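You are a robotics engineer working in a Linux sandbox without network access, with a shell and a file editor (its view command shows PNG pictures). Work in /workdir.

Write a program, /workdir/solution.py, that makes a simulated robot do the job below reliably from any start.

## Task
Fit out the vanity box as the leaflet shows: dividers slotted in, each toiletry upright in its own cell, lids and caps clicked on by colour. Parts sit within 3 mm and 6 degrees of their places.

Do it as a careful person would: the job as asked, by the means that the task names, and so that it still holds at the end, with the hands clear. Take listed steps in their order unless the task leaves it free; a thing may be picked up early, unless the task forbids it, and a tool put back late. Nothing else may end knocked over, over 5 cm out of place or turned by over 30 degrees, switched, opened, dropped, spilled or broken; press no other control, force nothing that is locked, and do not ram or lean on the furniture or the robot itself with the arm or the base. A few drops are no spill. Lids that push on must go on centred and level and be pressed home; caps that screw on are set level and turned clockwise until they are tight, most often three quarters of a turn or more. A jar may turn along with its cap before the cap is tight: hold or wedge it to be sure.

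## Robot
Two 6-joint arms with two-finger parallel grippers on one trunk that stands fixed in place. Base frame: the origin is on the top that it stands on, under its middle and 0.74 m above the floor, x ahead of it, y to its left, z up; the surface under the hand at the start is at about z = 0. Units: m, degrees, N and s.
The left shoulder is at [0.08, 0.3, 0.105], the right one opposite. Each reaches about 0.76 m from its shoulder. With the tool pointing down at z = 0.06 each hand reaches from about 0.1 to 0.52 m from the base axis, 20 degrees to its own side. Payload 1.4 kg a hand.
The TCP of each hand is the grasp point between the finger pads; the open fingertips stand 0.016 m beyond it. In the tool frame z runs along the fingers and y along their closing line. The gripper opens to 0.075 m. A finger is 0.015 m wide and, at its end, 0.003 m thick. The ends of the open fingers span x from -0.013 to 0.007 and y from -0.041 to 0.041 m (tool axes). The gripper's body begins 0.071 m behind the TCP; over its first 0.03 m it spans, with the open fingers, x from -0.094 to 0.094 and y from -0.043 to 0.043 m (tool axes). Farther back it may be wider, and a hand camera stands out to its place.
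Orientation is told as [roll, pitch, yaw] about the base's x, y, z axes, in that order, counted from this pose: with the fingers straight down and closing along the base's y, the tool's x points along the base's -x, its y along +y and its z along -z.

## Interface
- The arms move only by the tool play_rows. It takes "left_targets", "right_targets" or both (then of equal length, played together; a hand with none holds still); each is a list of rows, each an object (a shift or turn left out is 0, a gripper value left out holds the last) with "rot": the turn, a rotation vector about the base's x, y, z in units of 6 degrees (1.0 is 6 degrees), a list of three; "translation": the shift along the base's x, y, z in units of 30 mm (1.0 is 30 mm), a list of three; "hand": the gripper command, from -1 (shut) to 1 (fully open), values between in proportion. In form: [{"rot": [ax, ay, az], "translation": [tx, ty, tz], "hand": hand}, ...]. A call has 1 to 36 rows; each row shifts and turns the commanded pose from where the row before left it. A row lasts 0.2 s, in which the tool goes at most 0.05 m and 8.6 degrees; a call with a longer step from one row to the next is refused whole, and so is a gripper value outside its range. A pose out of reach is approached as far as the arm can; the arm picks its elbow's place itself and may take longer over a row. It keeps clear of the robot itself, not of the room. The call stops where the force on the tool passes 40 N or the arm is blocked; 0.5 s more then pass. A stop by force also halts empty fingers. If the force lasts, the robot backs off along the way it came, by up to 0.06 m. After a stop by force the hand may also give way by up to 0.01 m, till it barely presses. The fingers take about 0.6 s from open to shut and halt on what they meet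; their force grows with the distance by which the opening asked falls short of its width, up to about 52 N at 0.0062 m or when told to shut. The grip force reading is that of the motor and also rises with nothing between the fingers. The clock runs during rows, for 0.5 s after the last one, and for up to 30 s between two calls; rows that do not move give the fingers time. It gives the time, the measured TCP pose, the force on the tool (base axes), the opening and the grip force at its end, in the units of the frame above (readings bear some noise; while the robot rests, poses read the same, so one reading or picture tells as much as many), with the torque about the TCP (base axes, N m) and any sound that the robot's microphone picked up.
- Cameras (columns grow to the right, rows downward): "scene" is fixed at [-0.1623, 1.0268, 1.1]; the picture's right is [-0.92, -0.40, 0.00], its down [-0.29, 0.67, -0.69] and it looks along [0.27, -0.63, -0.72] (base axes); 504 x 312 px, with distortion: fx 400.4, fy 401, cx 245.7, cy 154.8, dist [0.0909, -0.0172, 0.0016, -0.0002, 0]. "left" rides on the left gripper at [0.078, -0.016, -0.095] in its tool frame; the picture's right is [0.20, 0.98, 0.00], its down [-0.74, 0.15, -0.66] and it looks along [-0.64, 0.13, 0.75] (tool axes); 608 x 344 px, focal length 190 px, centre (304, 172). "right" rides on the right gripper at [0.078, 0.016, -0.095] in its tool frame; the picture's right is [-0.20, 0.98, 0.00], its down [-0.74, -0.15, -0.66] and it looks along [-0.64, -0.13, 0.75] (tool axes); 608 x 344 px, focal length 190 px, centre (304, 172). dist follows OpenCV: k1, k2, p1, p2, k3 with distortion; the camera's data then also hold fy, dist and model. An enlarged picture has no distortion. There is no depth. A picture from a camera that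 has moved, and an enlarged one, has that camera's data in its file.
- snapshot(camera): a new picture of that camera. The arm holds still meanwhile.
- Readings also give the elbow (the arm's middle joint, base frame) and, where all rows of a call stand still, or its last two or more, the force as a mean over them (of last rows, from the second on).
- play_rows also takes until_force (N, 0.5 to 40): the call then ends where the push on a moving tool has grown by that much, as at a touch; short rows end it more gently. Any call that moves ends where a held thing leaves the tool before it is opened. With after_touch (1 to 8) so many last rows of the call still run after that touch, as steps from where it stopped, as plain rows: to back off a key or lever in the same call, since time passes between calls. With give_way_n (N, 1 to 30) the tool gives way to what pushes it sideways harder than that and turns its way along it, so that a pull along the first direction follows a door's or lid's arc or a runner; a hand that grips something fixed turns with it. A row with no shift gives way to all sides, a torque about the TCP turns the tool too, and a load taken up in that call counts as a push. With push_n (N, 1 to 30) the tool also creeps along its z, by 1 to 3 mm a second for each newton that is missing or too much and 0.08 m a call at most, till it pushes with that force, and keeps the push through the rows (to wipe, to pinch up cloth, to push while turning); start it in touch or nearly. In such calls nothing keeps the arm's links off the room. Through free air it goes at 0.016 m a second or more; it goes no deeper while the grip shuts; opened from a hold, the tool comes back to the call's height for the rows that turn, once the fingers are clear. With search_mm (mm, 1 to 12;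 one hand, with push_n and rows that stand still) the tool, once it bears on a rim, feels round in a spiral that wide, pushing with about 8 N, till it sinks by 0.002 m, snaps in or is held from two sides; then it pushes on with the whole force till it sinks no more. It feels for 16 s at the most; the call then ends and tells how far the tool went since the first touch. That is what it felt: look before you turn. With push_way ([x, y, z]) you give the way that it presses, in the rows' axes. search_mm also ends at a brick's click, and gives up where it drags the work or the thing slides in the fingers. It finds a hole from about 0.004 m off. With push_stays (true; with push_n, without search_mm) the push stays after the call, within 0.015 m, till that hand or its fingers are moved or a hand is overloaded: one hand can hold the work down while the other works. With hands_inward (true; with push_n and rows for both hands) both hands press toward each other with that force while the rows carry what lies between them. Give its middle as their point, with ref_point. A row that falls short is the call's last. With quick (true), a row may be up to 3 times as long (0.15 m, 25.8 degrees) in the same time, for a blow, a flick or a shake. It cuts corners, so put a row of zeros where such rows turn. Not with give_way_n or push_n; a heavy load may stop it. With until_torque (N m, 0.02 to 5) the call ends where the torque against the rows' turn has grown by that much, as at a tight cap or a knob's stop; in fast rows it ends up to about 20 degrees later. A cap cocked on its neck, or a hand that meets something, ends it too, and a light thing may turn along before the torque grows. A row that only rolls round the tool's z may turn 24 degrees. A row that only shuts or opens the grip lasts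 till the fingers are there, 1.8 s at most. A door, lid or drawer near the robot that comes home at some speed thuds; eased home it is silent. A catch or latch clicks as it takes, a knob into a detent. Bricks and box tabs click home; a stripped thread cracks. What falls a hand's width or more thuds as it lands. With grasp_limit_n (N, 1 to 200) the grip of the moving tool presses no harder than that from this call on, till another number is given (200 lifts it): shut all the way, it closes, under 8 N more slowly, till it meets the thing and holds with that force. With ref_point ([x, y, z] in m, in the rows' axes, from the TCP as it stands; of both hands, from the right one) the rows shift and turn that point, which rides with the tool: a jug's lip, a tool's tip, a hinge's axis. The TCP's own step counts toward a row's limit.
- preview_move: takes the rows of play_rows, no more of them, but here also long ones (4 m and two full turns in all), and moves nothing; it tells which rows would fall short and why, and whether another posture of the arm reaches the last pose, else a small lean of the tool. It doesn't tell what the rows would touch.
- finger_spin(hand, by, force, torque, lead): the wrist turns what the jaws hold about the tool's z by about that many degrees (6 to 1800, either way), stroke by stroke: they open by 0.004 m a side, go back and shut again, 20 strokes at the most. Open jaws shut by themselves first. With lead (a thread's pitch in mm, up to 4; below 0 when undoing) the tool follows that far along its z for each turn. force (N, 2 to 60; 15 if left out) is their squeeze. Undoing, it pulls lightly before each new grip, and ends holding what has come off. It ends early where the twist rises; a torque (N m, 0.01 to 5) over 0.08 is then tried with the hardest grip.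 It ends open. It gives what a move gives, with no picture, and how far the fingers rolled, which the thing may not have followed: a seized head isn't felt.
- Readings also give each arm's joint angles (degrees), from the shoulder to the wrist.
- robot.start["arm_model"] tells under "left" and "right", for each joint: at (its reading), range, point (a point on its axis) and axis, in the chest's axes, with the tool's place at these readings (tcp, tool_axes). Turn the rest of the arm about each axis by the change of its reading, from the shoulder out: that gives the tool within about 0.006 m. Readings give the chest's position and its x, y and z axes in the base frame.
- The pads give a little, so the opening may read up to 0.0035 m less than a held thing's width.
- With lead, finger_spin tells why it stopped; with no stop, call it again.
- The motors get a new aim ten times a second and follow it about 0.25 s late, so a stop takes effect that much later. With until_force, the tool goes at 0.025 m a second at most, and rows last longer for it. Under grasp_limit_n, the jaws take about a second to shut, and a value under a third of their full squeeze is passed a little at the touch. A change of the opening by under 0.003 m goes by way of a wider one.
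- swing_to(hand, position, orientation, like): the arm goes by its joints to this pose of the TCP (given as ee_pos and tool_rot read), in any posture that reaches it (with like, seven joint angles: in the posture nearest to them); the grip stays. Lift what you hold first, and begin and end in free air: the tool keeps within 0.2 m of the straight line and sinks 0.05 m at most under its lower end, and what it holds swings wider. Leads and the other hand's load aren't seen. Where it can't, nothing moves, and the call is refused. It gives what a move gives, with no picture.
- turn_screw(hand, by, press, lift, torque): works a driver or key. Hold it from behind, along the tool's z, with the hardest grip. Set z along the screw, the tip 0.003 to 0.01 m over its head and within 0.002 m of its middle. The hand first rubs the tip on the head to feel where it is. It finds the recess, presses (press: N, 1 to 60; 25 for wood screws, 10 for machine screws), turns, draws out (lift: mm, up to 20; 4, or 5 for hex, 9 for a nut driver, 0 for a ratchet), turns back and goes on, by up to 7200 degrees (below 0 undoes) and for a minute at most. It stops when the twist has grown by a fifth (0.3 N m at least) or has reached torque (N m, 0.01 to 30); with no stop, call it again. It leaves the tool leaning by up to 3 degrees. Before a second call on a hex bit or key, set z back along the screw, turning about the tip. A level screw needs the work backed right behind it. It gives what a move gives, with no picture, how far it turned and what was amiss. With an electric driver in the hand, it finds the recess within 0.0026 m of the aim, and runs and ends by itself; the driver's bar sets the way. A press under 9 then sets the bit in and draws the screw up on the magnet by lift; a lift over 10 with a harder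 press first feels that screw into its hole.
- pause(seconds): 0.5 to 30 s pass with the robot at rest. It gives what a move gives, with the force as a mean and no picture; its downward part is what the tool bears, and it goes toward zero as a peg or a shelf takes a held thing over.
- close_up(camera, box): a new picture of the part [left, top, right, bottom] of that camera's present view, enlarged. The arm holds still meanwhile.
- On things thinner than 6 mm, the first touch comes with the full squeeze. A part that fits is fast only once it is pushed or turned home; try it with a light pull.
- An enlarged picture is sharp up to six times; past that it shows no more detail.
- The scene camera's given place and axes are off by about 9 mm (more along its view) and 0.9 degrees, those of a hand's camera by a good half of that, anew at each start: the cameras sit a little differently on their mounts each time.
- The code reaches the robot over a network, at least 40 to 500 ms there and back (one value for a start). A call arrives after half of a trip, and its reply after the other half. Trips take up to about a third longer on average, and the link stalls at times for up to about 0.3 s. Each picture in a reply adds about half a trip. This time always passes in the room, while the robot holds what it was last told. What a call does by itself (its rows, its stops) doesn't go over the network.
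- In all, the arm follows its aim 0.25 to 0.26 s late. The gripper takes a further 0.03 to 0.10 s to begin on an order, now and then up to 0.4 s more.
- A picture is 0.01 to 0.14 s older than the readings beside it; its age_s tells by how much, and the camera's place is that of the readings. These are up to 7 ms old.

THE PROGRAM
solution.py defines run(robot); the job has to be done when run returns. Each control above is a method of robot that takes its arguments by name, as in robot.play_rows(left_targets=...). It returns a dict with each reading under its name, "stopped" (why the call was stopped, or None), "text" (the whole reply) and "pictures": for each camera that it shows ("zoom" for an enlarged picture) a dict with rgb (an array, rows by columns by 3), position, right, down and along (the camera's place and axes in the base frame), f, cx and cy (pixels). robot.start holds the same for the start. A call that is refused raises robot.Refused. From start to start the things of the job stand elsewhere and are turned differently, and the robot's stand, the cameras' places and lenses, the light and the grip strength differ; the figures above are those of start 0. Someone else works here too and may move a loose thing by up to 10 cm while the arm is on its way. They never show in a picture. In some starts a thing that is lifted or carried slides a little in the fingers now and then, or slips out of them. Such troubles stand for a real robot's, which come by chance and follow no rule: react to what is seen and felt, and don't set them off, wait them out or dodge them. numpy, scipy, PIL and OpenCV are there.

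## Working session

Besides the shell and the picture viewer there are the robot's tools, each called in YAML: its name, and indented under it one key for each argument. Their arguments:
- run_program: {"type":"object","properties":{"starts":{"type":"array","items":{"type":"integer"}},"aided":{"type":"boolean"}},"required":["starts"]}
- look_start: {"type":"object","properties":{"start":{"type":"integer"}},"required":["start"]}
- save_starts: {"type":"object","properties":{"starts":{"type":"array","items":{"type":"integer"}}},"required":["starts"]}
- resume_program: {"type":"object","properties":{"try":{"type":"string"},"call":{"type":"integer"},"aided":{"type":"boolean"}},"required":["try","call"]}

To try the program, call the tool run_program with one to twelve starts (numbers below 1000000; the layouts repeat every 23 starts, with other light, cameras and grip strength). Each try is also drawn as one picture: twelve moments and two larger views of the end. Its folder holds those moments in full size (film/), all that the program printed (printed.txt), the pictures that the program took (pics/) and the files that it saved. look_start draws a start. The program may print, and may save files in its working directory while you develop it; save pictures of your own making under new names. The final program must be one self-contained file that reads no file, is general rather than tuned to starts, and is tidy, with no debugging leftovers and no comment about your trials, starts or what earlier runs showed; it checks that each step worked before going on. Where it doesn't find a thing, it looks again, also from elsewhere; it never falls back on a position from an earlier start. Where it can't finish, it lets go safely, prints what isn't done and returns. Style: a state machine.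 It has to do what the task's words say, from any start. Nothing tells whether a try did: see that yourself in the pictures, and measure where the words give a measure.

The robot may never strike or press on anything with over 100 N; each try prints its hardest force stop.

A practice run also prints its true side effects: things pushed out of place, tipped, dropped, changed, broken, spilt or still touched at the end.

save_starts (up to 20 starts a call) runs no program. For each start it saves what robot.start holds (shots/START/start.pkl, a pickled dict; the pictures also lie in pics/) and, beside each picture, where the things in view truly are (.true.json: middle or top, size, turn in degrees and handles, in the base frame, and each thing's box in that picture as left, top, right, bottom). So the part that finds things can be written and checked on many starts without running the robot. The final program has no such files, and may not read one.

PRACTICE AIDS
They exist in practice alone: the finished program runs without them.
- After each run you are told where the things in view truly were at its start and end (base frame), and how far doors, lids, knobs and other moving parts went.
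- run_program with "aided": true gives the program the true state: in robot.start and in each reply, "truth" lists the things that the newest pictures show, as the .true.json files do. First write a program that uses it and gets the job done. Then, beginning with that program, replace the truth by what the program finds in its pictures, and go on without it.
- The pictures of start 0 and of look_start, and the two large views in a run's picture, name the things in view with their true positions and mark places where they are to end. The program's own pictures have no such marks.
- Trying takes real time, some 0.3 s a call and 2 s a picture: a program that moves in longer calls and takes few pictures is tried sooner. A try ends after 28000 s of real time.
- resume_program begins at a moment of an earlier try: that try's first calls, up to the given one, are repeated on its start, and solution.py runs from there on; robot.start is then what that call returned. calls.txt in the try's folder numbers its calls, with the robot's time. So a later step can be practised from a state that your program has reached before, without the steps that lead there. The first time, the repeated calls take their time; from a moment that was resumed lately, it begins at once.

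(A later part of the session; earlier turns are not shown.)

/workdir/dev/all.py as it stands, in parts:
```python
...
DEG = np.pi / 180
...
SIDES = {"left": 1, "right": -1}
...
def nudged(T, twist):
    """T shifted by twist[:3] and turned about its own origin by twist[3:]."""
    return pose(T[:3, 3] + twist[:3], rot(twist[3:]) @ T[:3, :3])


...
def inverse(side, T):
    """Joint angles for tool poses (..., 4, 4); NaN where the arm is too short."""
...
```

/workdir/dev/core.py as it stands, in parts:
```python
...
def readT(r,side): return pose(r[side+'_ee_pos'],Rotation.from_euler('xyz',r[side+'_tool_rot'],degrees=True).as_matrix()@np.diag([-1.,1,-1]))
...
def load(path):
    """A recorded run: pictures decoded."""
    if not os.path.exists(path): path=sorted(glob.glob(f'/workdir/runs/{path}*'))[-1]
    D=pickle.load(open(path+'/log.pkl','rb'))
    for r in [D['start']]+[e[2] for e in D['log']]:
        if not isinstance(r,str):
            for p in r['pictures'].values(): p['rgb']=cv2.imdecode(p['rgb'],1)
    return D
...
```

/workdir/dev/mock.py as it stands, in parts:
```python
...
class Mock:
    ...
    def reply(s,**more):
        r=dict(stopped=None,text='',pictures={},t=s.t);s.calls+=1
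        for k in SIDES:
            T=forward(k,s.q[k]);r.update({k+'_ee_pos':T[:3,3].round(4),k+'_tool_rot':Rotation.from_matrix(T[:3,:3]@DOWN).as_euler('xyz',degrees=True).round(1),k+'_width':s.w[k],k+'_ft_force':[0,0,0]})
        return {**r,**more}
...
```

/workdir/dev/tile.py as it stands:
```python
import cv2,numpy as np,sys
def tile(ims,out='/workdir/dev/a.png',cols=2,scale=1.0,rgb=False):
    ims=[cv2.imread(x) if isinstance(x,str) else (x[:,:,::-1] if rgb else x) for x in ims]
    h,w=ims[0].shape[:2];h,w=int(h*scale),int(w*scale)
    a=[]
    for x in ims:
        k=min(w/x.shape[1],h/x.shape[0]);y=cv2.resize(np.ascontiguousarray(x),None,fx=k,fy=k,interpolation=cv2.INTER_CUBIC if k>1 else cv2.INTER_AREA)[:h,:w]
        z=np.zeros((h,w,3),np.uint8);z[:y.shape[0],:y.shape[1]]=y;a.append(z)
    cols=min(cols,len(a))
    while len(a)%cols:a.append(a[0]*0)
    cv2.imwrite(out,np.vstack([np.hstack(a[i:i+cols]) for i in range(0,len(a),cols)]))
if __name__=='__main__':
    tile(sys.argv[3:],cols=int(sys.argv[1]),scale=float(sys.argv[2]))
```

run_program:
  starts: [0,1,3,8,13,20]
  aided: true

```text
start 0: the program did not end by itself; ended at 169 s after 61 calls; force stops 0; side effects: none; picture: runs/016_start0/film.png
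truly, at the start (base frame, m): vanity box middle [0.29, 0.154, 0.023], turned -177.0 degrees; long divider middle [0.163, 0.485, 0.025], turned -90.0 degrees; short divider middle [0.263, 0.485, 0.025], turned -90.0 degrees; long divider middle [0.213, 0.485, 0.025], turned -90.0 degrees; short divider middle [0.313, 0.485, 0.025], turned -90.0 degrees; rose water bottle middle [0.239, 0.615, 0.05], turned 179.0 degrees; hair oil bottle middle [0.298, 0.321, 0.047], turned 95.0 degrees; talc tin middle [0.593, 0.497, 0.051], turned -33.0 degrees; cotton bud tub middle [0.304, -0.298, 0.022], turned 176.0 degrees; sandal soap carton middle [0.491, -0.2, 0.033], turned -85.0 degrees; henna carton middle [0.477, -0.073, 0.038], turned 84.0 degrees; cold cream pot middle [0.371, -0.276, 0.028], turned 2.0 degrees; balm pot middle [0.037, -0.165, 0.028], turned 104.0 degrees; face clay pot middle [0.35, -0.152, 0.036], turned -175.0 degrees; rose water cap middle [0.26, -0.269, 0.012], turned 180.0 degrees; hair oil cap middle [0.255, -0.094, 0.018], turned 39.0 degrees
truly, at the end (base frame, m): vanity box middle [0.29, 0.154, 0.023], turned -177.0 degrees; long divider middle [0.163, 0.485, 0.025], turned -90.0 degrees; short divider middle [0.263, 0.485, 0.025], turned -90.0 degrees; long divider middle [0.213, 0.485, 0.025], turned -90.0 degrees; short divider middle [0.313, 0.485, 0.025], turned -90.0 degrees; rose water bottle middle [0.239, 0.615, 0.05], turned 179.0 degrees; hair oil bottle middle [0.298, 0.321, 0.047], turned 95.0 degrees; talc tin middle [0.593, 0.497, 0.051], turned -33.0 degrees; cotton bud tub middle [0.304, -0.298, 0.022], turned 176.0 degrees; sandal soap carton middle [0.491, -0.2, 0.033], turned -85.0 degrees; henna carton middle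 [0.477, -0.073, 0.038], turned 84.0 degrees; cold cream pot middle [0.371, -0.276, 0.028], turned 2.0 degrees; balm pot middle [0.037, -0.165, 0.028], turned 104.0 degrees; face clay pot middle [0.35, -0.152, 0.036], turned -175.0 degrees; rose water cap middle [0.26, -0.269, 0.012], turned 180.0 degrees; hair oil cap middle [0.255, -0.094, 0.018], turned 39.0 degrees

start 1: the program did not end by itself; ended at 153 s after 60 calls; force stops 0; side effects: none; picture: runs/016_start1/film.png
truly, at the start (base frame, m): vanity box middle [0.294, -0.012, 0.023], turned -93.0 degrees; long divider middle [0.163, 0.285, 0.025], turned -90.0 degrees; short divider middle [0.263, 0.285, 0.025], turned -90.0 degrees; long divider middle [0.213, 0.285, 0.025], turned -90.0 degrees; short divider middle [0.313, 0.285, 0.025], turned -90.0 degrees; rose water bottle middle [0.125, 0.492, 0.042], turned 111.0 degrees; hair oil bottle middle [0.356, 0.376, 0.055], turned 111.0 degrees; talc tin middle [0.098, 0.102, 0.051], turned -125.0 degrees; cotton bud tub middle [0.437, -0.11, 0.04], turned 9.0 degrees; sandal soap carton middle [0.476, -0.298, 0.037], turned -101.0 degrees; henna carton middle [0.377, -0.226, 0.046], turned 70.0 degrees; cold cream pot middle [0.076, -0.068, 0.028], turned 92.0 degrees; balm pot middle [0.063, -0.465, 0.028], turned 111.0 degrees; face clay pot middle [0.564, -0.356, 0.028], turned 74.0 degrees; rose water cap middle [0.268, -0.412, 0.018], turned -54.0 degrees; hair oil cap middle [0.224, -0.251, 0.018], turned -36.0 degrees
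truly, at the end (base frame, m): vanity box middle [0.294, -0.012, 0.023], turned -93.0 degrees; long divider middle [0.163, 0.285, 0.025], turned -90.0 degrees; short divider middle [0.263, 0.285, 0.025], turned -90.0 degrees; long divider middle [0.213, 0.285, 0.025], turned -90.0 degrees; short divider middle [0.313, 0.285, 0.025], turned -90.0 degrees; rose water bottle middle [0.125, 0.492, 0.042], turned 111.0 degrees; hair oil bottle middle [0.356, 0.376, 0.055], turned 111.0 degrees; cotton bud tub middle [0.437, -0.11, 0.04], turned 9.0 degrees; sandal soap carton middle [0.476, -0.298, 0.037], turned -101.0 degrees; henna carton middle [0.377, -0.226, 0.046], turned 70.0 degrees; cold cream pot middle [0.076, -0.068, 0.028], turned 92.0 degrees; balm pot middle [0.063, -0.465, 0.028], turned 111.0 degrees; face clay pot middle [0.564, -0.356, 0.028], turned 74.0 degrees; rose water cap middle [0.268, -0.412, 0.018], turned -54.0 degrees; hair oil cap middle [0.224, -0.251, 0.018], turned -36.0 degrees; cold cream lid middle [0.179, -0.166, 0.012], turned 113.0 degrees

start 3: the program did not end by itself; ended at 150 s after 59 calls; force stops 0; side effects: none; picture: runs/016_start3/film.png
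truly, at the start (base frame, m): vanity box middle [0.317, 0.007, 0.023], turned 96.0 degrees; long divider middle [0.163, 0.285, 0.025], turned -90.0 degrees; short divider middle [0.263, 0.285, 0.025], turned -90.0 degrees; long divider middle [0.213, 0.285, 0.025], turned -90.0 degrees; short divider middle [0.313, 0.285, 0.025], turned -90.0 degrees; rose water bottle middle [0.434, 0.505, 0.042], turned -82.0 degrees; hair oil bottle middle [0.415, 0.169, 0.055], turned -44.0 degrees; talc tin middle [0.508, 0.411, 0.051], turned 159.0 degrees; cotton bud tub middle [0.392, -0.396, 0.048], turned -164.0 degrees; sandal soap carton middle [0.247, -0.16, 0.038], turned 171.0 degrees; henna carton middle [0.254, -0.35, 0.046], turned 128.0 degrees; cold cream pot middle [0.141, -0.007, 0.028], turned 69.0 degrees; balm pot middle [0.045, -0.45, 0.028], turned 104.0 degrees; face clay pot middle [0.47, -0.322, 0.032], turned 84.0 degrees; rose water cap middle [0.278, -0.46, 0.014], turned -143.0 degrees; hair oil cap middle [0.25, -0.264, 0.018], turned -109.0 degrees
truly, at the end (base frame, m): vanity box middle [0.317, 0.007, 0.023], turned 96.0 degrees; long divider middle [0.163, 0.285, 0.025], turned -90.0 degrees; short divider middle [0.263, 0.285, 0.025], turned -90.0 degrees; long divider middle [0.213, 0.285, 0.025], turned -90.0 degrees; short divider middle [0.313, 0.285, 0.025], turned -90.0 degrees; rose water bottle middle [0.434, 0.505, 0.042], turned -82.0 degrees; hair oil bottle middle [0.415, 0.169, 0.055], turned -44.0 degrees; talc tin middle [0.508, 0.411, 0.051], turned 159.0 degrees; cotton bud tub middle [0.392, -0.396, 0.048], turned -164.0 degrees; sandal soap carton middle [0.247, -0.16, 0.038], turned 171.0 degrees; henna carton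 middle [0.254, -0.35, 0.046], turned 128.0 degrees; cold cream pot middle [0.141, -0.007, 0.028], turned 69.0 degrees; face clay pot middle [0.47, -0.322, 0.032], turned 84.0 degrees; rose water cap middle [0.278, -0.46, 0.014], turned -143.0 degrees; hair oil cap middle [0.25, -0.264, 0.018], turned -109.0 degrees; cold cream lid middle [0.149, -0.212, 0.015], turned -18.0 degrees

start 8: the program ran to its end; ended at 967 s after 378 calls; force stops 0; side effects: none; picture: runs/016_start8/film.png
truly, at the start (base frame, m): vanity box middle [0.377, 0.012, 0.023], turned -87.0 degrees; long divider middle [0.209, 0.346, 0.025], turned -89.0 degrees; short divider middle [0.309, 0.348, 0.025], turned -89.0 degrees; long divider middle [0.259, 0.347, 0.025], turned -89.0 degrees; short divider middle [0.359, 0.349, 0.025], turned -89.0 degrees; rose water bottle middle [0.12, 0.413, 0.021], turned -88.0 degrees; hair oil bottle middle [0.354, 0.155, 0.038], turned -10.0 degrees; talc tin middle [0.14, 0.063, 0.051], turned -89.0 degrees; cotton bud tub middle [0.464, -0.206, 0.048], turned -54.0 degrees; sandal soap carton middle [0.446, -0.452, 0.033], turned -160.0 degrees; henna carton middle [0.298, -0.322, 0.046], turned -87.0 degrees; cold cream pot middle [0.523, -0.288, 0.032], turned -88.0 degrees; balm pot middle [0.093, -0.019, 0.028], turned 175.0 degrees; face clay pot middle [0.39, -0.151, 0.036], turned 169.0 degrees; rose water cap middle [0.299, -0.424, 0.01], turned -64.0 degrees; hair oil cap middle [0.32, -0.262, 0.018], turned -69.0 degrees
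truly, at the end (base frame, m): vanity box middle [0.377, 0.012, 0.023], turned -87.0 degrees; long divider middle [0.405, 0.014, 0.039], turned 93.0 degrees; short divider middle [0.306, 0.349, 0.025], turned -89.0 degrees; long divider middle [0.34, 0.026, 0.047], turned 93.0 degrees; short divider middle [0.356, 0.349, 0.025], turned -89.0 degrees; rose water bottle middle [0.12, 0.413, 0.021], turned -88.0 degrees; hair oil bottle middle [0.354, 0.155, 0.038], turned -10.0 degrees; talc tin middle [0.14, 0.063, 0.051], turned -89.0 degrees; cotton bud tub middle [0.464, -0.206, 0.048], turned -54.0 degrees; sandal soap carton middle [0.446, -0.452, 0.033], turned -160.0 degrees; henna carton middle [0.298, -0.322, 0.046], turned -87.0 degrees; cold cream pot middle [0.523, -0.288, 0.032], turned -88.0 degrees; balm pot middle [0.093, -0.019, 0.028], turned 175.0 degrees; face clay pot middle [0.39, -0.151, 0.036], turned 169.0 degrees; rose water cap middle [0.299, -0.424, 0.01], turned -64.0 degrees; hair oil cap middle [0.32, -0.262, 0.018], turned -69.0 degrees
 than a row can; nothing moved
REFUSED play_rows row 1 steps farther than a row can; nothing moved
approach, talc tin: row 1 steps farther than a row can; nothing moved
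REFUSED play_rows row 1 steps farther than a row can; nothing moved
approach, talc tin: row 1 steps farther than a row can; nothing moved
REFUSED play_rows row 1 steps farther than a row can; nothing moved
approach, talc tin: row 1 steps farther than a row can; nothing moved
REFUSED play_rows row 1 steps farther than a row can; nothing moved
approach, talc tin: row 1 steps farther than a row can; nothing moved
REFUSED play_rows row 1 steps farther than a row can; nothing moved
recover, talc tin: row 1 steps farther than a row can; nothing moved
REFUSED play_rows row 1 steps farther than a row can; nothing moved
approach, cotton bud tub: row 1 steps farther than a row can; nothing moved
REFUSED play_rows row 1 steps farther than a row can; nothing moved
approach, cotton bud tub: row 1 steps farther than a row can; nothing moved
REFUSED play_rows row 1 steps farther than a row can; nothing moved
approach, cotton bud tub: row 1 steps farther than a row can; nothing moved
REFUSED play_rows row 1 steps farther than a row can; nothing moved
approach, cotton bud tub: row 1 steps farther than a row can; nothing moved
REFUSED play_rows row 1 steps farther than a row can; nothing moved
approach, cotton bud tub: row 1 steps farther than a row can; nothing moved
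REFUSED play_rows row 1 steps farther than a row can; nothing moved
approach, cotton bud tub: row 1 steps farther than a row can; nothing moved
REFUSED play_rows row 1 steps farther than a row can; nothing moved
approach, cotton bud tub: row 1 steps farther than a row can; nothing moved
REFUSED play_rows row 1 steps farther than a row can; nothing moved
approach, cotton bud tub: row 1 steps farther than a row can; nothing moved
REFUSED play_rows row 1 steps farther than a row can; nothing moved
approach, sandal soap carton: row 1 steps farther than a row can; nothing moved
REFUSED play_rows row 1 steps farther than a row can; nothing moved
approach, sandal soap carton: row 1 steps farther than a row can; nothing moved
REFUSED play_rows row 1 steps farther than a row can; nothing moved
approach, sandal soap carton: row 1 steps farther than a row can; nothing moved
REFUSED play_rows row 1 steps farther than a row can; nothing moved
approach, sandal soap carton: row 1 steps farther than a row can; nothing moved
calls 378 pics 72 real 1695 cpu 241

start 13: the program ran to its end; ended at 555 s after 217 calls; force stops 0; side effects: vanity short1 is still touched; picture: runs/016_start13/film.png
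truly, at the start (base frame, m): vanity box middle [0.337, -0.043, 0.023], turned -88.0 degrees; long divider middle [0.213, 0.235, 0.025], turned -90.0 degrees; short divider middle [0.313, 0.235, 0.025], turned -90.0 degrees; long divider middle [0.263, 0.235, 0.025], turned -90.0 degrees; short divider middle [0.363, 0.235, 0.025], turned -90.0 degrees; rose water bottle middle [0.629, 0.281, 0.042], turned 177.0 degrees; hair oil bottle middle [0.471, 0.429, 0.047], turned -21.0 degrees; talc tin middle [0.561, 0.241, 0.051], turned 14.0 degrees; cotton bud tub middle [0.28, -0.19, 0.041], turned -168.0 degrees; sandal soap carton middle [0.431, -0.357, 0.041], turned -179.0 degrees; henna carton middle [0.61, -0.311, 0.038], turned 40.0 degrees; cold cream pot middle [0.272, -0.579, 0.028], turned 161.0 degrees; balm pot middle [0.112, 0.001, 0.028], turned -26.0 degrees; face clay pot middle [0.648, -0.423, 0.028], turned -99.0 degrees; rose water cap middle [0.287, -0.463, 0.018], turned -39.0 degrees; hair oil cap middle [0.308, -0.339, 0.018], turned 129.0 degrees
truly, at the end (base frame, m): vanity box middle [0.337, -0.043, 0.023], turned -88.0 degrees; long divider middle [0.365, -0.043, 0.027], turned -88.0 degrees; short divider middle [0.334, -0.012, 0.049], turned 1.0 degrees; long divider middle [0.308, -0.044, 0.027], turned -88.0 degrees; short divider middle [0.325, -0.076, 0.077], turned -178.0 degrees; rose water bottle middle [0.629, 0.281, 0.042], turned 177.0 degrees; hair oil bottle middle [0.471, 0.429, 0.047], turned -21.0 degrees; talc tin middle [0.561, 0.241, 0.051], turned 14.0 degrees; cotton bud tub middle [0.28, -0.19, 0.041], turned -167.0 degrees; sandal soap carton middle [0.431, -0.357, 0.041], turned -179.0 degrees; henna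 carton middle [0.61, -0.311, 0.038], turned 40.0 degrees; cold cream pot middle [0.272, -0.579, 0.028], turned 161.0 degrees; balm pot middle [0.112, 0.001, 0.028], turned -26.0 degrees; face clay pot middle [0.648, -0.423, 0.028], turned -99.0 degrees; rose water cap middle [0.287, -0.463, 0.018], turned -39.0 degrees; hair oil cap middle [0.308, -0.339, 0.018], turned 129.0 degrees
approach, short divider: its pose is unclear
grasp, short divider: the grip is amiss
slot_in, short divider: a pose is out of reach
calls 217 pics 69 real 1209 cpu 126

start 20: the program ran to its end; ended at 526 s after 253 calls; force stops 0; side effects: vanity rose is still touched; picture: runs/016_start20/film.png
truly, at the start (base frame, m): vanity box middle [0.291, 0.172, 0.023], turned -90.0 degrees; long divider middle [0.213, 0.435, 0.025], turned -90.0 degrees; short divider middle [0.313, 0.435, 0.025], turned -90.0 degrees; long divider middle [0.263, 0.435, 0.025], turned -90.0 degrees; short divider middle [0.363, 0.435, 0.025], turned -90.0 degrees; rose water bottle middle [0.589, 0.496, 0.042], turned -163.0 degrees; hair oil bottle middle [0.145, 0.528, 0.047], turned -15.0 degrees; talc tin middle [0.478, 0.095, 0.051], turned 171.0 degrees; cotton bud tub middle [0.1, 0.111, 0.04], turned 94.0 degrees; sandal soap carton middle [0.445, -0.272, 0.041], turned 148.0 degrees; henna carton middle [0.305, -0.065, 0.046], turned -20.0 degrees; cold cream pot middle [0.489, -0.191, 0.036], turned -48.0 degrees; balm pot middle [0.252, -0.335, 0.028], turned -79.0 degrees; face clay pot middle [0.34, -0.173, 0.036], turned 43.0 degrees; rose water cap middle [0.267, -0.256, 0.018], turned 54.0 degrees; hair oil cap middle [0.262, -0.18, 0.018], turned 109.0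 degrees
truly, at the end (base frame, m): vanity box middle [0.291, 0.171, 0.023], turned -90.0 degrees; long divider middle [0.32, 0.171, 0.045], turned 91.0 degrees; short divider middle [0.291, 0.204, 0.046], turned -180.0 degrees; long divider middle [0.263, 0.171, 0.045], turned 90.0 degrees; short divider middle [0.292, 0.141, 0.055], turned -180.0 degrees; rose water bottle middle [0.347, 0.234, 0.095], turned -158.0 degrees; hair oil bottle middle [0.145, 0.528, 0.047], turned -15.0 degrees; talc tin middle [0.478, 0.095, 0.051], turned 171.0 degrees; cotton bud tub middle [0.1, 0.111, 0.04], turned 94.0 degrees; sandal soap carton middle [0.445, -0.272, 0.041], turned 148.0 degrees; henna carton middle [0.305, -0.065, 0.046], turned -20.0 degrees; cold cream pot middle [0.489, -0.191, 0.036], turned -48.0 degrees; balm pot middle [0.252, -0.335, 0.028], turned -79.0 degrees; face clay pot middle [0.34, -0.173, 0.036], turned 43.0 degrees; rose water cap middle [0.267, -0.256, 0.018], turned 54.0 degrees; hair oil cap middle [0.262, -0.18, 0.018], turned 109.0 degrees
stand_in, rose water bottle: the part does not show in the fingers
calls 253 pics 82 real 1330 cpu 134
```

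```bash
cd /workdir/runs; ls 016_start0; cat 016_start0/printed.txt | tail -5; tail -3 016_start0/say.txt; tail -2 016_start0/calls.txt; echo; grep -v '== ' 016_start13/say.txt | cut -c1-170; echo; grep -v '== ' 016_start20/say.txt | cut -c1-170 | head -48
```

```text
calls.txt
film
film.png
pics
printed.txt
say.txt
solution.py
[61] == face t=169
[61] == choose t=169
[61] == approach t=16960 164.4 s snapshot
61 169.2 s play_rows

[63] survey []
[63] long divider left final [4.8 1.2 1.2] lean 8 [-2.  0. 32.]
[65] recognise ['0.92/660/0.14/t0']
[65] off plan [ 0.5  0.3  1.6 -0.4  1.3 -0.1]
[70] grasp miss [ 0.5 -0.3  0.4 -0.1 -0.1 -0. ] opening 23
[71] width -0.8
[74] register 0.72/2664 [ 0.2  0.2  0.2 -0.3  0.1 -0. ]
[77] register 0.69/2017 [ 1.8 -0.4  1.2  0.5  0.5 -0.1]
[77] held 0.89/1836 [ 0.5  0.2 -1.6  0.   0.1 -0.3]
[85] above [-1.4 -0.9 42.8 -1.  -0.3 55.6]
[87] dipped [-2.5  0.8 24.4 -1.9  0.6 39.8]
[91] backed [ 0.1 -0.8 28.   0.8 -0.9 43.8]
[93] level [-0.8  1.3 22.3 -0.7  1.1 27.3]
[95] half [-1.7  1.6 15.6 -1.7  1.6 17.9]
[97] past notch [-0.3 -0.3  6.9 -0.3  0.1  9.2]
[99] down [-0.7  1.2  1.1 -0.7  0.7  1.8]
[104] register 0.75/2533 [-1.  -1.   0.4  0.1 -0.3 -0.1]
[105] check 0.79 [-0.8  0.   0.  -0.3 -0.3 -0.1] TRUE [-0.  -0.5  1. ]
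[105] long divider left final [4.5 1.2 1.2] lean 8 [-2.  0. 32.]
[108] recognise ['0.93/645/0.16/t0']
[108] off plan [ 1.7 -0.4  1.7 -0.9  0.1  0.1]
[114] grasp miss [ 1.  -0.6  0.8 -0.1 -0.2 -0.1] opening 23
[115] width -0.8
[118] register 0.66/3276 [ 0.9  0.8 -0.6 -0.   0.3  0.1]
[121] register 0.74/2081 [ 0.9 -0.3  1.4  0.4  0.3 -0. ]
[121] held 0.93/1875 [-0.5  0.  -1.   0.1  0.2 -0.1]
[123] above [-2.2  0.4 40.3 -1.8  0.  53.3]
[125] dipped [-2.  -0.6 29.3 -1.4 -0.3 43.5]
[129] backed [-0.6 -1.4 27.   0.1 -1.3 43.2]
[131] level [-1.3  1.2 23.5 -1.2  1.2 28.5]
[133] half [-1.5  1.5 17.1 -1.5  1.2 19.8]
[135] past notch [-0.4 -0.6  6.8 -0.4 -0.3  8.9]
[137] down [-0.7  0.3  0.8 -0.7  0.2  1.5]
[142] register 0.69/3040 [ 0.1 -0.8  0.8  0.1 -0.  -0.1]
[143] check 0.80 [-0.5  0.   0.4 -0.6 -0.1  0.1] TRUE [-0.  -0.5  1. ]
[143] short divider left final [4.7 1.2 1.4] lean 8 [-2.  0. 32.]
[146] recognise ['0.96/538/0.15/t1']
[146] off plan [1.2 1.  2.7 0.6 0.  0.2]
[149] grasp miss [-0.5 -0.7 -0.3  0.   0.1 -0.1] opening 23
[150] width -0.8
[153] register 0.84/2395 [ 0.2  1.8 -0.8 -0.2 -0.3  0.2]
[156] register 0.45/2114 [-0.8  0.7  1.  -0.3 -0.2  0.1]
[156] held 0.85/2535 [-1.   0.2  0.1  0.2 -0.9 -0.4]
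[158] above [-1.7 -0.  39.9 -1.3 -0.1 52. ]
[160] dipped [-2.4  0.8 29.4 -1.9  0.6 42.3]
[164] backed [-1.5  1.8 27.4 -0.9  2.1 42.2]
[166] level [-2.   0.6 32.2 -1.9  0.5 36.7]
[168] half [-1.8  0.6 30.9 -1.8  0.4 33.6]
[170] past notch [-0.6  0.  20.8 -0.5 -0.1 22.3]
[172] down [-0.5 -0.4 20.6 -0.5 -0.7 20.9]
[177] register 0.77/2294 [-1.  -0.7 -0.4  0.  -0.2 -0.1]
[178] check 0.94 [-2.1  0.4 18.9 -0.6  8.9 -0.4] TRUE [ 0.4 -1.9 23. ]
[178] short divider left final [5.  1.2 1.4] lean 16 [-3.  0. 32.]
[181] recognise ['0.78/620/0.10/t11']
[181] off plan [-1.5 25.5 29.6  9.9 -2.6  1.4]
[181] short divider left final [4.7 1.1 1.4] lean 16 [-3.  0. 32.]
[183] recognise ['0.73/928/0.10/t13']
[183] off plan [-7.8 27.3 33.9  2.5  1.6  0.5]
[183] short divider left final [4.8 1.1 1.4] lean 16 [-3.  0. 32.]
[185] recognise ['0.61/818/0.13/t16', '0.27/945/0.21/t90', '0.17/832/0.17/t80', '0.17/1085/0.14/t3', '0.17/1166/0.04/t178']
[185] off plan [-0.7 -7.6  8.3  3.3 -0.3  0.5]
[187] short divider left final [4.8 1.2 1.4] lean 16 [-3.  0. 32.]
[189] recognise ['0.66/712/0.14/t17', '0.23/1040/0.16/t90', '0.21/789/0.24/t87', '0.71/848/0.20/t5', '0.56/742/0.17/t177']
[189] off plan [  3.5 -16.1 -41.  -18.3   5.6  -1.8]
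[189] short divider left final [4.8 1.1 1.4] lean 16 [-3.  0. 32.]
[191] recognise ['0.71/800/0.05/t5']
[191] off plan [ 2.2 -0.2  0.9 -0.1  0.2  0.6]
[197] grasp miss [ 0.6  0.5  0.5 -0.  -0.   0.1] opening 23
[198] width -5.0
[200] short divider left final [4.8 1.1 1.4] lean 16 [-3.  0. 32.]
[202] recognise ['0.89/605/0.02/t7']
[202] off plan [  0.1 -25.  -16.4  -3.2   0.1  -0.7]
[202] short divider left final [4.9 1.2 1.4] lean 16 [-3.  0. 32.]
[204] recognise ['0.67/1155/0.05/t11']
[204] off plan [ 0.5  4.  -0.7 -3.9  1.8  2.3]
[210] grasp miss [-0.3 -0.4 -0.4 -0.   0.2 -0.1] opening 23
[211] width -1.2
[214] register 0.76/2405 [ 1.6 -0.1  0.3  0.1  0.2  0.3]
[217] register 0.42/1631 [ 0.2 -0.8 -1.4  0.3  0.3 -0. ]
[217] held 0.85/615 [-11.4  -0.7   2.2   0.2 -12.6   0. ]
[217] holding short divider 0.0038

[62] survey []
[64] long divider left final [4.4 1.2 1.2] lean 8 [-2.  0. 32.]
[66] recognise ['0.92/1533/0.09/t8']
[66] off plan [-4.3 -1.9  0.9  0.7  7.2 -0.1]
[66] long divider left final [4.6 1.4 1.2] lean 8 [-2.  0. 32.]
[68] recognise ['0.88/745/0.10/t15']
[68] off plan [-5.3  2.2 -2.6  1.4  6.5 -0.5]
[68] long divider left final [4.8 1.6 1.2] lean 8 [-2.  0. 32.]
[70] recognise ['0.90/442/0.12/t15', '0.16/375/0.33/t91', '0.41/562/0.34/t96', '0.22/600/0.17/t2', '0.17/785/0.21/t179']
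[70] off plan [-0.7  0.3 -4.9 -0.   0.6 -0.1]
[76] grasp miss [-0.1 -1.1  1.2 -0.4 -0.1 -0. ] opening 23
[77] width -0.8
[81] register 0.71/2810 [ 0.2  1.2 -0.8  0.2  0.2  0.3]
[84] register 0.69/2108 [ 0.8  0.7  3.4 -0.   0.2 -0.5]
[84] held 0.81/1928 [-2.8  0.3 -3.2  0.4  1.4 -0.1]
[92] above [-1.9 -0.4 39.7 -1.4 -0.6 52.9]
[94] dipped [-2.6 -0.6 34.9 -2.1 -1.6 48.5]
[98] backed [ 2.9  0.2 31.4  3.3 -0.1 44.6]
[100] level [ 3.4 -0.1 32.4  3.4 -0.1 31.8]
[102] half [ 2.7 -0.  28.1  2.7 -0.1 26.6]
[104] past notch [ 2.   0.9 19.5  2.   1.2 17.1]
[106] down [ 2.3  1.1 19.1  2.4  1.6 16.4]
[111] register 0.69/2377 [-1.6 -1.5 -0.3 -0.1 -0.3 -0.3]
[112] check 0.59 [-9.8  1.9  4.3 -1.2 -2.9  1.1] TRUE [ 4.  -0.5 19. ]
[112] long divider left final [4.4 1.2 1.2] lean 8 [-2.  0. 32.]
[115] recognise ['0.92/1560/0.06/t7']
[115] off plan [-5.1  2.7  1.6  0.8  6.6  0. ]
[115] long divider left final [4.5 1.3 1.2] lean 8 [-2.  0. 32.]
[117] recognise ['0.91/1108/0.10/t14']
[117] off plan [-4.6  0.4 -0.9  0.8  7.6 -0.5]
[117] long divider left final [4.8 1.6 1.2] lean 8 [-2.  0. 32.]
[119] recognise ['0.89/520/0.11/t14', '0.00/0/0.40/t90', '0.28/688/0.16/t10', '0.20/707/0.24/t62', '0.27/708/0.28/t173']
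[119] off plan [-0.6  3.5 -4.6  2.7 -0.7 -1.4]
[125] grasp miss [-0.6 -1.1  1.3 -0.3  0.1 -0. ] opening 23
[126] width -0.8
[130] register 0.55/3455 [1.5 0.2 1.3 0.3 0.2 0.2]
[133] register 0.64/2277 [ 0.5  2.1  2.1 -0.5  0.  -0.3]
[133] held 0.77/1874 [-0.2  0.4 -3.2  0.4  3.5 -0.1]
[141] above [-1.4 -0.2 40.  -1.  -0.4 52.7]
[143] dipped [-0.9 -1.3 35.2 -0.4 -0.6 48.2]
[147] backed [ 0.8 -0.8 28.8  1.5 -1.6 44.2]
[149] level [ 2.  -1.1 29.8  2.  -1.  30.5]
[151] half [ 2.  -0.6 27.4  2.1 -0.9 24.8]
[153] past notch [ 2.8 -0.3 20.   2.8  0.7 16.9]
[155] down [ 2.7  0.5 19.4  2.8  1.2 15.7]
[160] register 0.47/3124 [-1.   0.2 -1.2 -0.3 -0.2 -0. ]
[161] check 0.55 [-11.    2.2   1.   -1.2   0.5   1.8] TRUE [ 5.  -0.5 19. ]
[161] short divider left final [4.6 1.2 1.4] lean 8 [-2.  0. 32.]
```

```bash
cd /workdir/dev; cat >> core.py <<'E'
def track(path):
    """Per moving call: index, side, aims per row (joints), motors before and after, reply."""
    D=pickle.load(open(sorted(glob.glob(f'/workdir/runs/{path}*'))[-1]+'/log.pkl','rb')) if isinstance(path,str) else path
    r=D['start'];off=D.get('offset',0);S=pickle.loads(D['states'][min(D['states'])]);aims=dict(S['aims']);r=S['reading'];out=[]
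    for i,(name,k,rep,_) in enumerate(D['log']):
        if isinstance(rep,str) or 'left_ee_pos' not in rep: continue
        if name=='swing_to': aims[k['hand']]=readT({k['hand']+'_ee_pos':k['position'],k['hand']+'_tool_rot':k['orientation']},k['hand'])
        for side in SIDES:
            if side+'_targets' in k:
                A=[aims[side]]
                for row in k[side+'_targets']: A.append(nudged(A[-1],np.r_[np.array(row['translation'])*.03,np.array(row['rot'])*6*DEG]))
                aims[side]=A[-1];out.append((i+1+off,side,inverse(side,np.array(A)),inverse(side,readT(r,side)),inverse(side,readT(rep,side)),rep))
        if rep['stopped'] or 'now the measured one' in rep['text']: aims={s:readT(rep,s) for s in SIDES}
        r=rep
    return out
E
cat > j1.py <<'E'
from core import *
np.set_printoptions(precision=2,formatter={'float':lambda x:'%5.2f'%x})
for i,side,A,a,b,rep in track(sys.argv[1]):
    if int(sys.argv[2])<=i<=int(sys.argv[3]) and side=='left': print(i,len(A)-1,'dAim',(A[-1]-A[0])/DEG,'moved',(b-a)/DEG,'lag',(A[-1]-b)/DEG)
E
python3 j1.py 016_start13 64 87; python3 j1.py 016_start20 85 94
```

```text
64 18 dAim [30.27 18.88 19.39 -7.14 -7.74 -60.53] moved [30.09 18.37 19.07 -6.05 -6.77 -60.26] lag [ 0.15  0.04  0.48 -0.42 -0.39 -0.43]
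66 1 dAim [ 0.00  0.00  0.00  0.00  0.00  0.00] moved [ 0.26  0.30  0.08 -0.13  0.09  0.13] lag [-0.11 -0.26  0.40 -0.29 -0.48 -0.56]
67 8 dAim [-1.46  3.35  9.19 -11.43 -1.03 -0.73] moved [-1.45  2.47  9.35 -11.26 -0.86 -1.32] lag [-0.12  0.62  0.23 -0.45 -0.64  0.03]
68 1 dAim [-0.43 -0.00 -1.13  0.61 -0.25 -0.57] moved [-0.26  0.79 -0.19  0.03 -0.10 -0.05] lag [-0.29 -0.17 -0.71  0.13 -0.79 -0.49]
69 1 dAim [-0.02 -1.24 -0.15  0.21 -0.15 -0.14] moved [ 0.11 -0.61 -0.35  0.11 -0.45 -0.26] lag [-0.42 -0.80 -0.51  0.24 -0.49 -0.37]
70 1 dAim [-0.13 -0.18  1.14 -0.37  1.20  0.64] moved [-0.17 -0.28  0.15 -0.10  0.23  0.06] lag [-0.38 -0.71  0.48 -0.03  0.48  0.20]
71 1 dAim [ 0.00  0.00  0.00  0.00  0.00  0.00] moved [-0.14 -0.13  0.08  0.04  0.00  0.06] lag [-0.24 -0.58  0.40 -0.07  0.48  0.14]
72 5 dAim [-0.09 -1.18 -4.98  5.73 -0.04 -0.36] moved [-0.06 -1.11 -3.75  4.65 -0.01 -0.13] lag [-0.28 -0.65 -0.84  1.01  0.45 -0.09]
73 16 dAim [22.48 71.29 -95.38 21.74  2.06 24.04] moved [21.95 69.63 -94.98 21.74  1.91 23.48] lag [ 0.25  1.01 -1.24  1.01  0.59  0.46]
78 6 dAim [ 1.06  4.64 -4.55  3.08  2.79  0.51] moved [ 1.11  4.93 -5.13  3.46  2.99  0.61] lag [ 0.17  0.74 -0.74  0.70  0.39  0.33]
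79 1 dAim [-0.41  0.12 -0.16  0.17 -0.49 -0.15] moved [-0.12  0.36 -0.71  0.40 -0.06  0.18] lag [-0.12  0.50 -0.19  0.47 -0.04  0.00]
80 1 dAim [ 0.06 -1.26  1.32 -1.13 -0.03 -0.54] moved [-0.07  0.09 -0.07  0.15 -0.05 -0.38] lag [ 0.01 -0.84  1.20 -0.81 -0.02 -0.16]
81 1 dAim [ 0.22 -0.33  0.62 -0.38  0.21  0.65] moved [ 0.19  0.01  0.83 -0.57  0.14  0.37] lag [ 0.05 -1.18  0.99 -0.61  0.05  0.12]
82 1 dAim [-0.32 -0.34 -1.58  1.17 -0.41 -0.63] moved [-0.31 -0.28 -1.42  0.86 -0.22 -0.45] lag [ 0.03 -1.24  0.83 -0.30 -0.13 -0.06]
83 1 dAim [ 0.41 -0.05  1.21 -0.90  0.55  0.68] moved [ 0.37 -0.12  0.83 -0.43  0.30  0.55] lag [ 0.07 -1.17  1.22 -0.77  0.12  0.08]
84 1 dAim [-0.46  0.94  0.39 -0.24 -0.65 -0.74] moved [-0.27  0.22  1.08 -0.89 -0.21 -0.20] lag [-0.12 -0.45  0.52 -0.12 -0.32 -0.46]
85 1 dAim [ 0.35 -0.28 -1.80  1.30  0.28 -0.09] moved [ 0.17 -0.16 -1.29  1.11 -0.05 -0.20] lag [ 0.05 -0.57  0.01  0.06  0.01 -0.35]
87 7 dAim [-0.23 -1.07  5.16 -4.04  0.34  0.65] moved [-0.09 -0.01  4.08 -3.27  0.27  0.16] lag [-0.08 -1.64  1.10 -0.71  0.07  0.14]
85 5 dAim [ 1.28  0.69  3.06 -3.20  3.36  1.35] moved [ 1.16  0.66  2.80 -2.88  2.03  0.82] lag [ 0.26  0.77  0.19 -0.69  0.67  0.15]
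86 1 dAim [-0.08  0.15 -1.14 -0.16  0.21 -0.75] moved [ 0.17  0.34 -0.22 -0.03  0.43 -0.13] lag [ 0.01  0.58 -0.73 -0.82  0.44 -0.47]
87 1 dAim [-0.43 -1.21 -0.17 -0.13 -1.03 -0.12] moved [-0.14 -0.19 -0.19 -0.34 -0.34 -0.06] lag [-0.29 -0.45 -0.71 -0.61 -0.25 -0.53]
88 1 dAim [-0.05 -0.00  0.29  1.22  0.60 -0.05] moved [-0.09 -0.04  0.04  0.19  0.23 -0.21] lag [-0.25 -0.41 -0.45  0.42  0.12 -0.37]
89 1 dAim [ 0.20  0.36 -0.04  0.04 -0.51  0.76] moved [ 0.10  0.03 -0.06  0.00 -0.10  0.50] lag [-0.15 -0.08 -0.43  0.45 -0.29 -0.12]
90 1 dAim [-0.13  0.06  0.41  0.03 -0.03 -0.62] moved [-0.26  0.01 -0.00  0.03 -0.27 -0.66] lag [-0.01 -0.03 -0.01  0.45 -0.05 -0.07]
91 1 dAim [ 0.45 -0.00  0.28 -0.14  0.72  0.77] moved [ 0.25 -0.01  0.04 -0.08  0.16  0.26] lag [ 0.19 -0.02  0.22  0.39  0.52  0.44]
92 1 dAim [-0.24  0.08  0.02  0.14  0.10  0.06] moved [-0.03  0.00  0.10  0.02  0.03  0.15] lag [-0.02  0.05  0.14  0.51  0.59  0.35]
94 5 dAim [-0.03  0.92  2.04 -3.04  0.00 -0.51] moved [ 0.04 -0.03  1.11 -1.12  0.16  0.24] lag [-0.09  1.01  1.07 -1.41  0.44 -0.40]
```

```bash
cd /workdir; ls; wc -l src/*.py dev/*.py; cat build.sh
```

```text
build.sh
dev
pics
runs
shots
solution.py
src
start0
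   115 src/a_geometry.py
    54 src/b_paints.py
   195 src/c_solids.py
   167 src/d_shapes.py
   215 src/e_view.py
    99 src/f_kinematics.py
   241 src/g_arm.py
   113 src/h_search.py
   192 src/i_paths.py
    91 src/j_calibration.py
   221 src/k_room.py
   149 src/l_grasps.py
   132 src/m_rig.py
   350 src/n_job.py
  2376 dev/all.py
    14 dev/c1.py
    18 dev/c10.py
     5 dev/c11.py
    38 dev/c12.py
    16 dev/c13.py
     5 dev/c14.py
     9 dev/c15.py
    10 dev/c16.py
    15 dev/c17.py
     5 dev/c18.py
     7 dev/c19.py
    20 dev/c2.py
    16 dev/c20.py
    22 dev/c21.py
     5 dev/c22.py
    18 dev/c23.py
    16 dev/c24.py
    19 dev/c25.py
    25 dev/c26.py
    13 dev/c27.py
    13 dev/c28.py
     8 dev/c29.py
    13 dev/c3.py
     4 dev/c30.py
     3 dev/c31.py
    33 dev/c4.py
    27 dev/c5.py
    24 dev/c6.py
    61 dev/c7.py
    16 dev/c8.py
    15 dev/c9.py
    73 dev/core.py
    22 dev/data.py
     4 dev/edit.py
    42 dev/hooks.py
     4 dev/j1.py
    41 dev/kin.py
    47 dev/mock.py
    32 dev/mv.py
    24 dev/p1.py
    17 dev/p2.py
     9 dev/plot.py
    34 dev/recorder.py
    17 dev/t1.py
     3 dev/t2.py
    14 dev/t3.py
    16 dev/t4.py
    14 dev/tab.py
    13 dev/tile.py
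     3 dev/v1.py
    35 dev/x1.py
    24 dev/x2.py
    29 dev/x3.py
    31 dev/x4.py
    31 dev/x5.py
    76 dev/x6.py
    28 dev/x7.py
    72 dev/x8.py
  5978 total
#!/bin/bash
# build.sh -> final solution.py ;  build.sh dev [extra.py ...] -> development build with hooks and the recorder
cd /workdir; if [ $# = 0 ]; then cat src/*.py | grep -v '  # dev$' > solution.py; else shift; cat src/*.py dev/hooks.py "$@" dev/recorder.py > solution.py; fi
python3 -c "import ast;ast.parse(open('/workdir/solution.py').read())"
```

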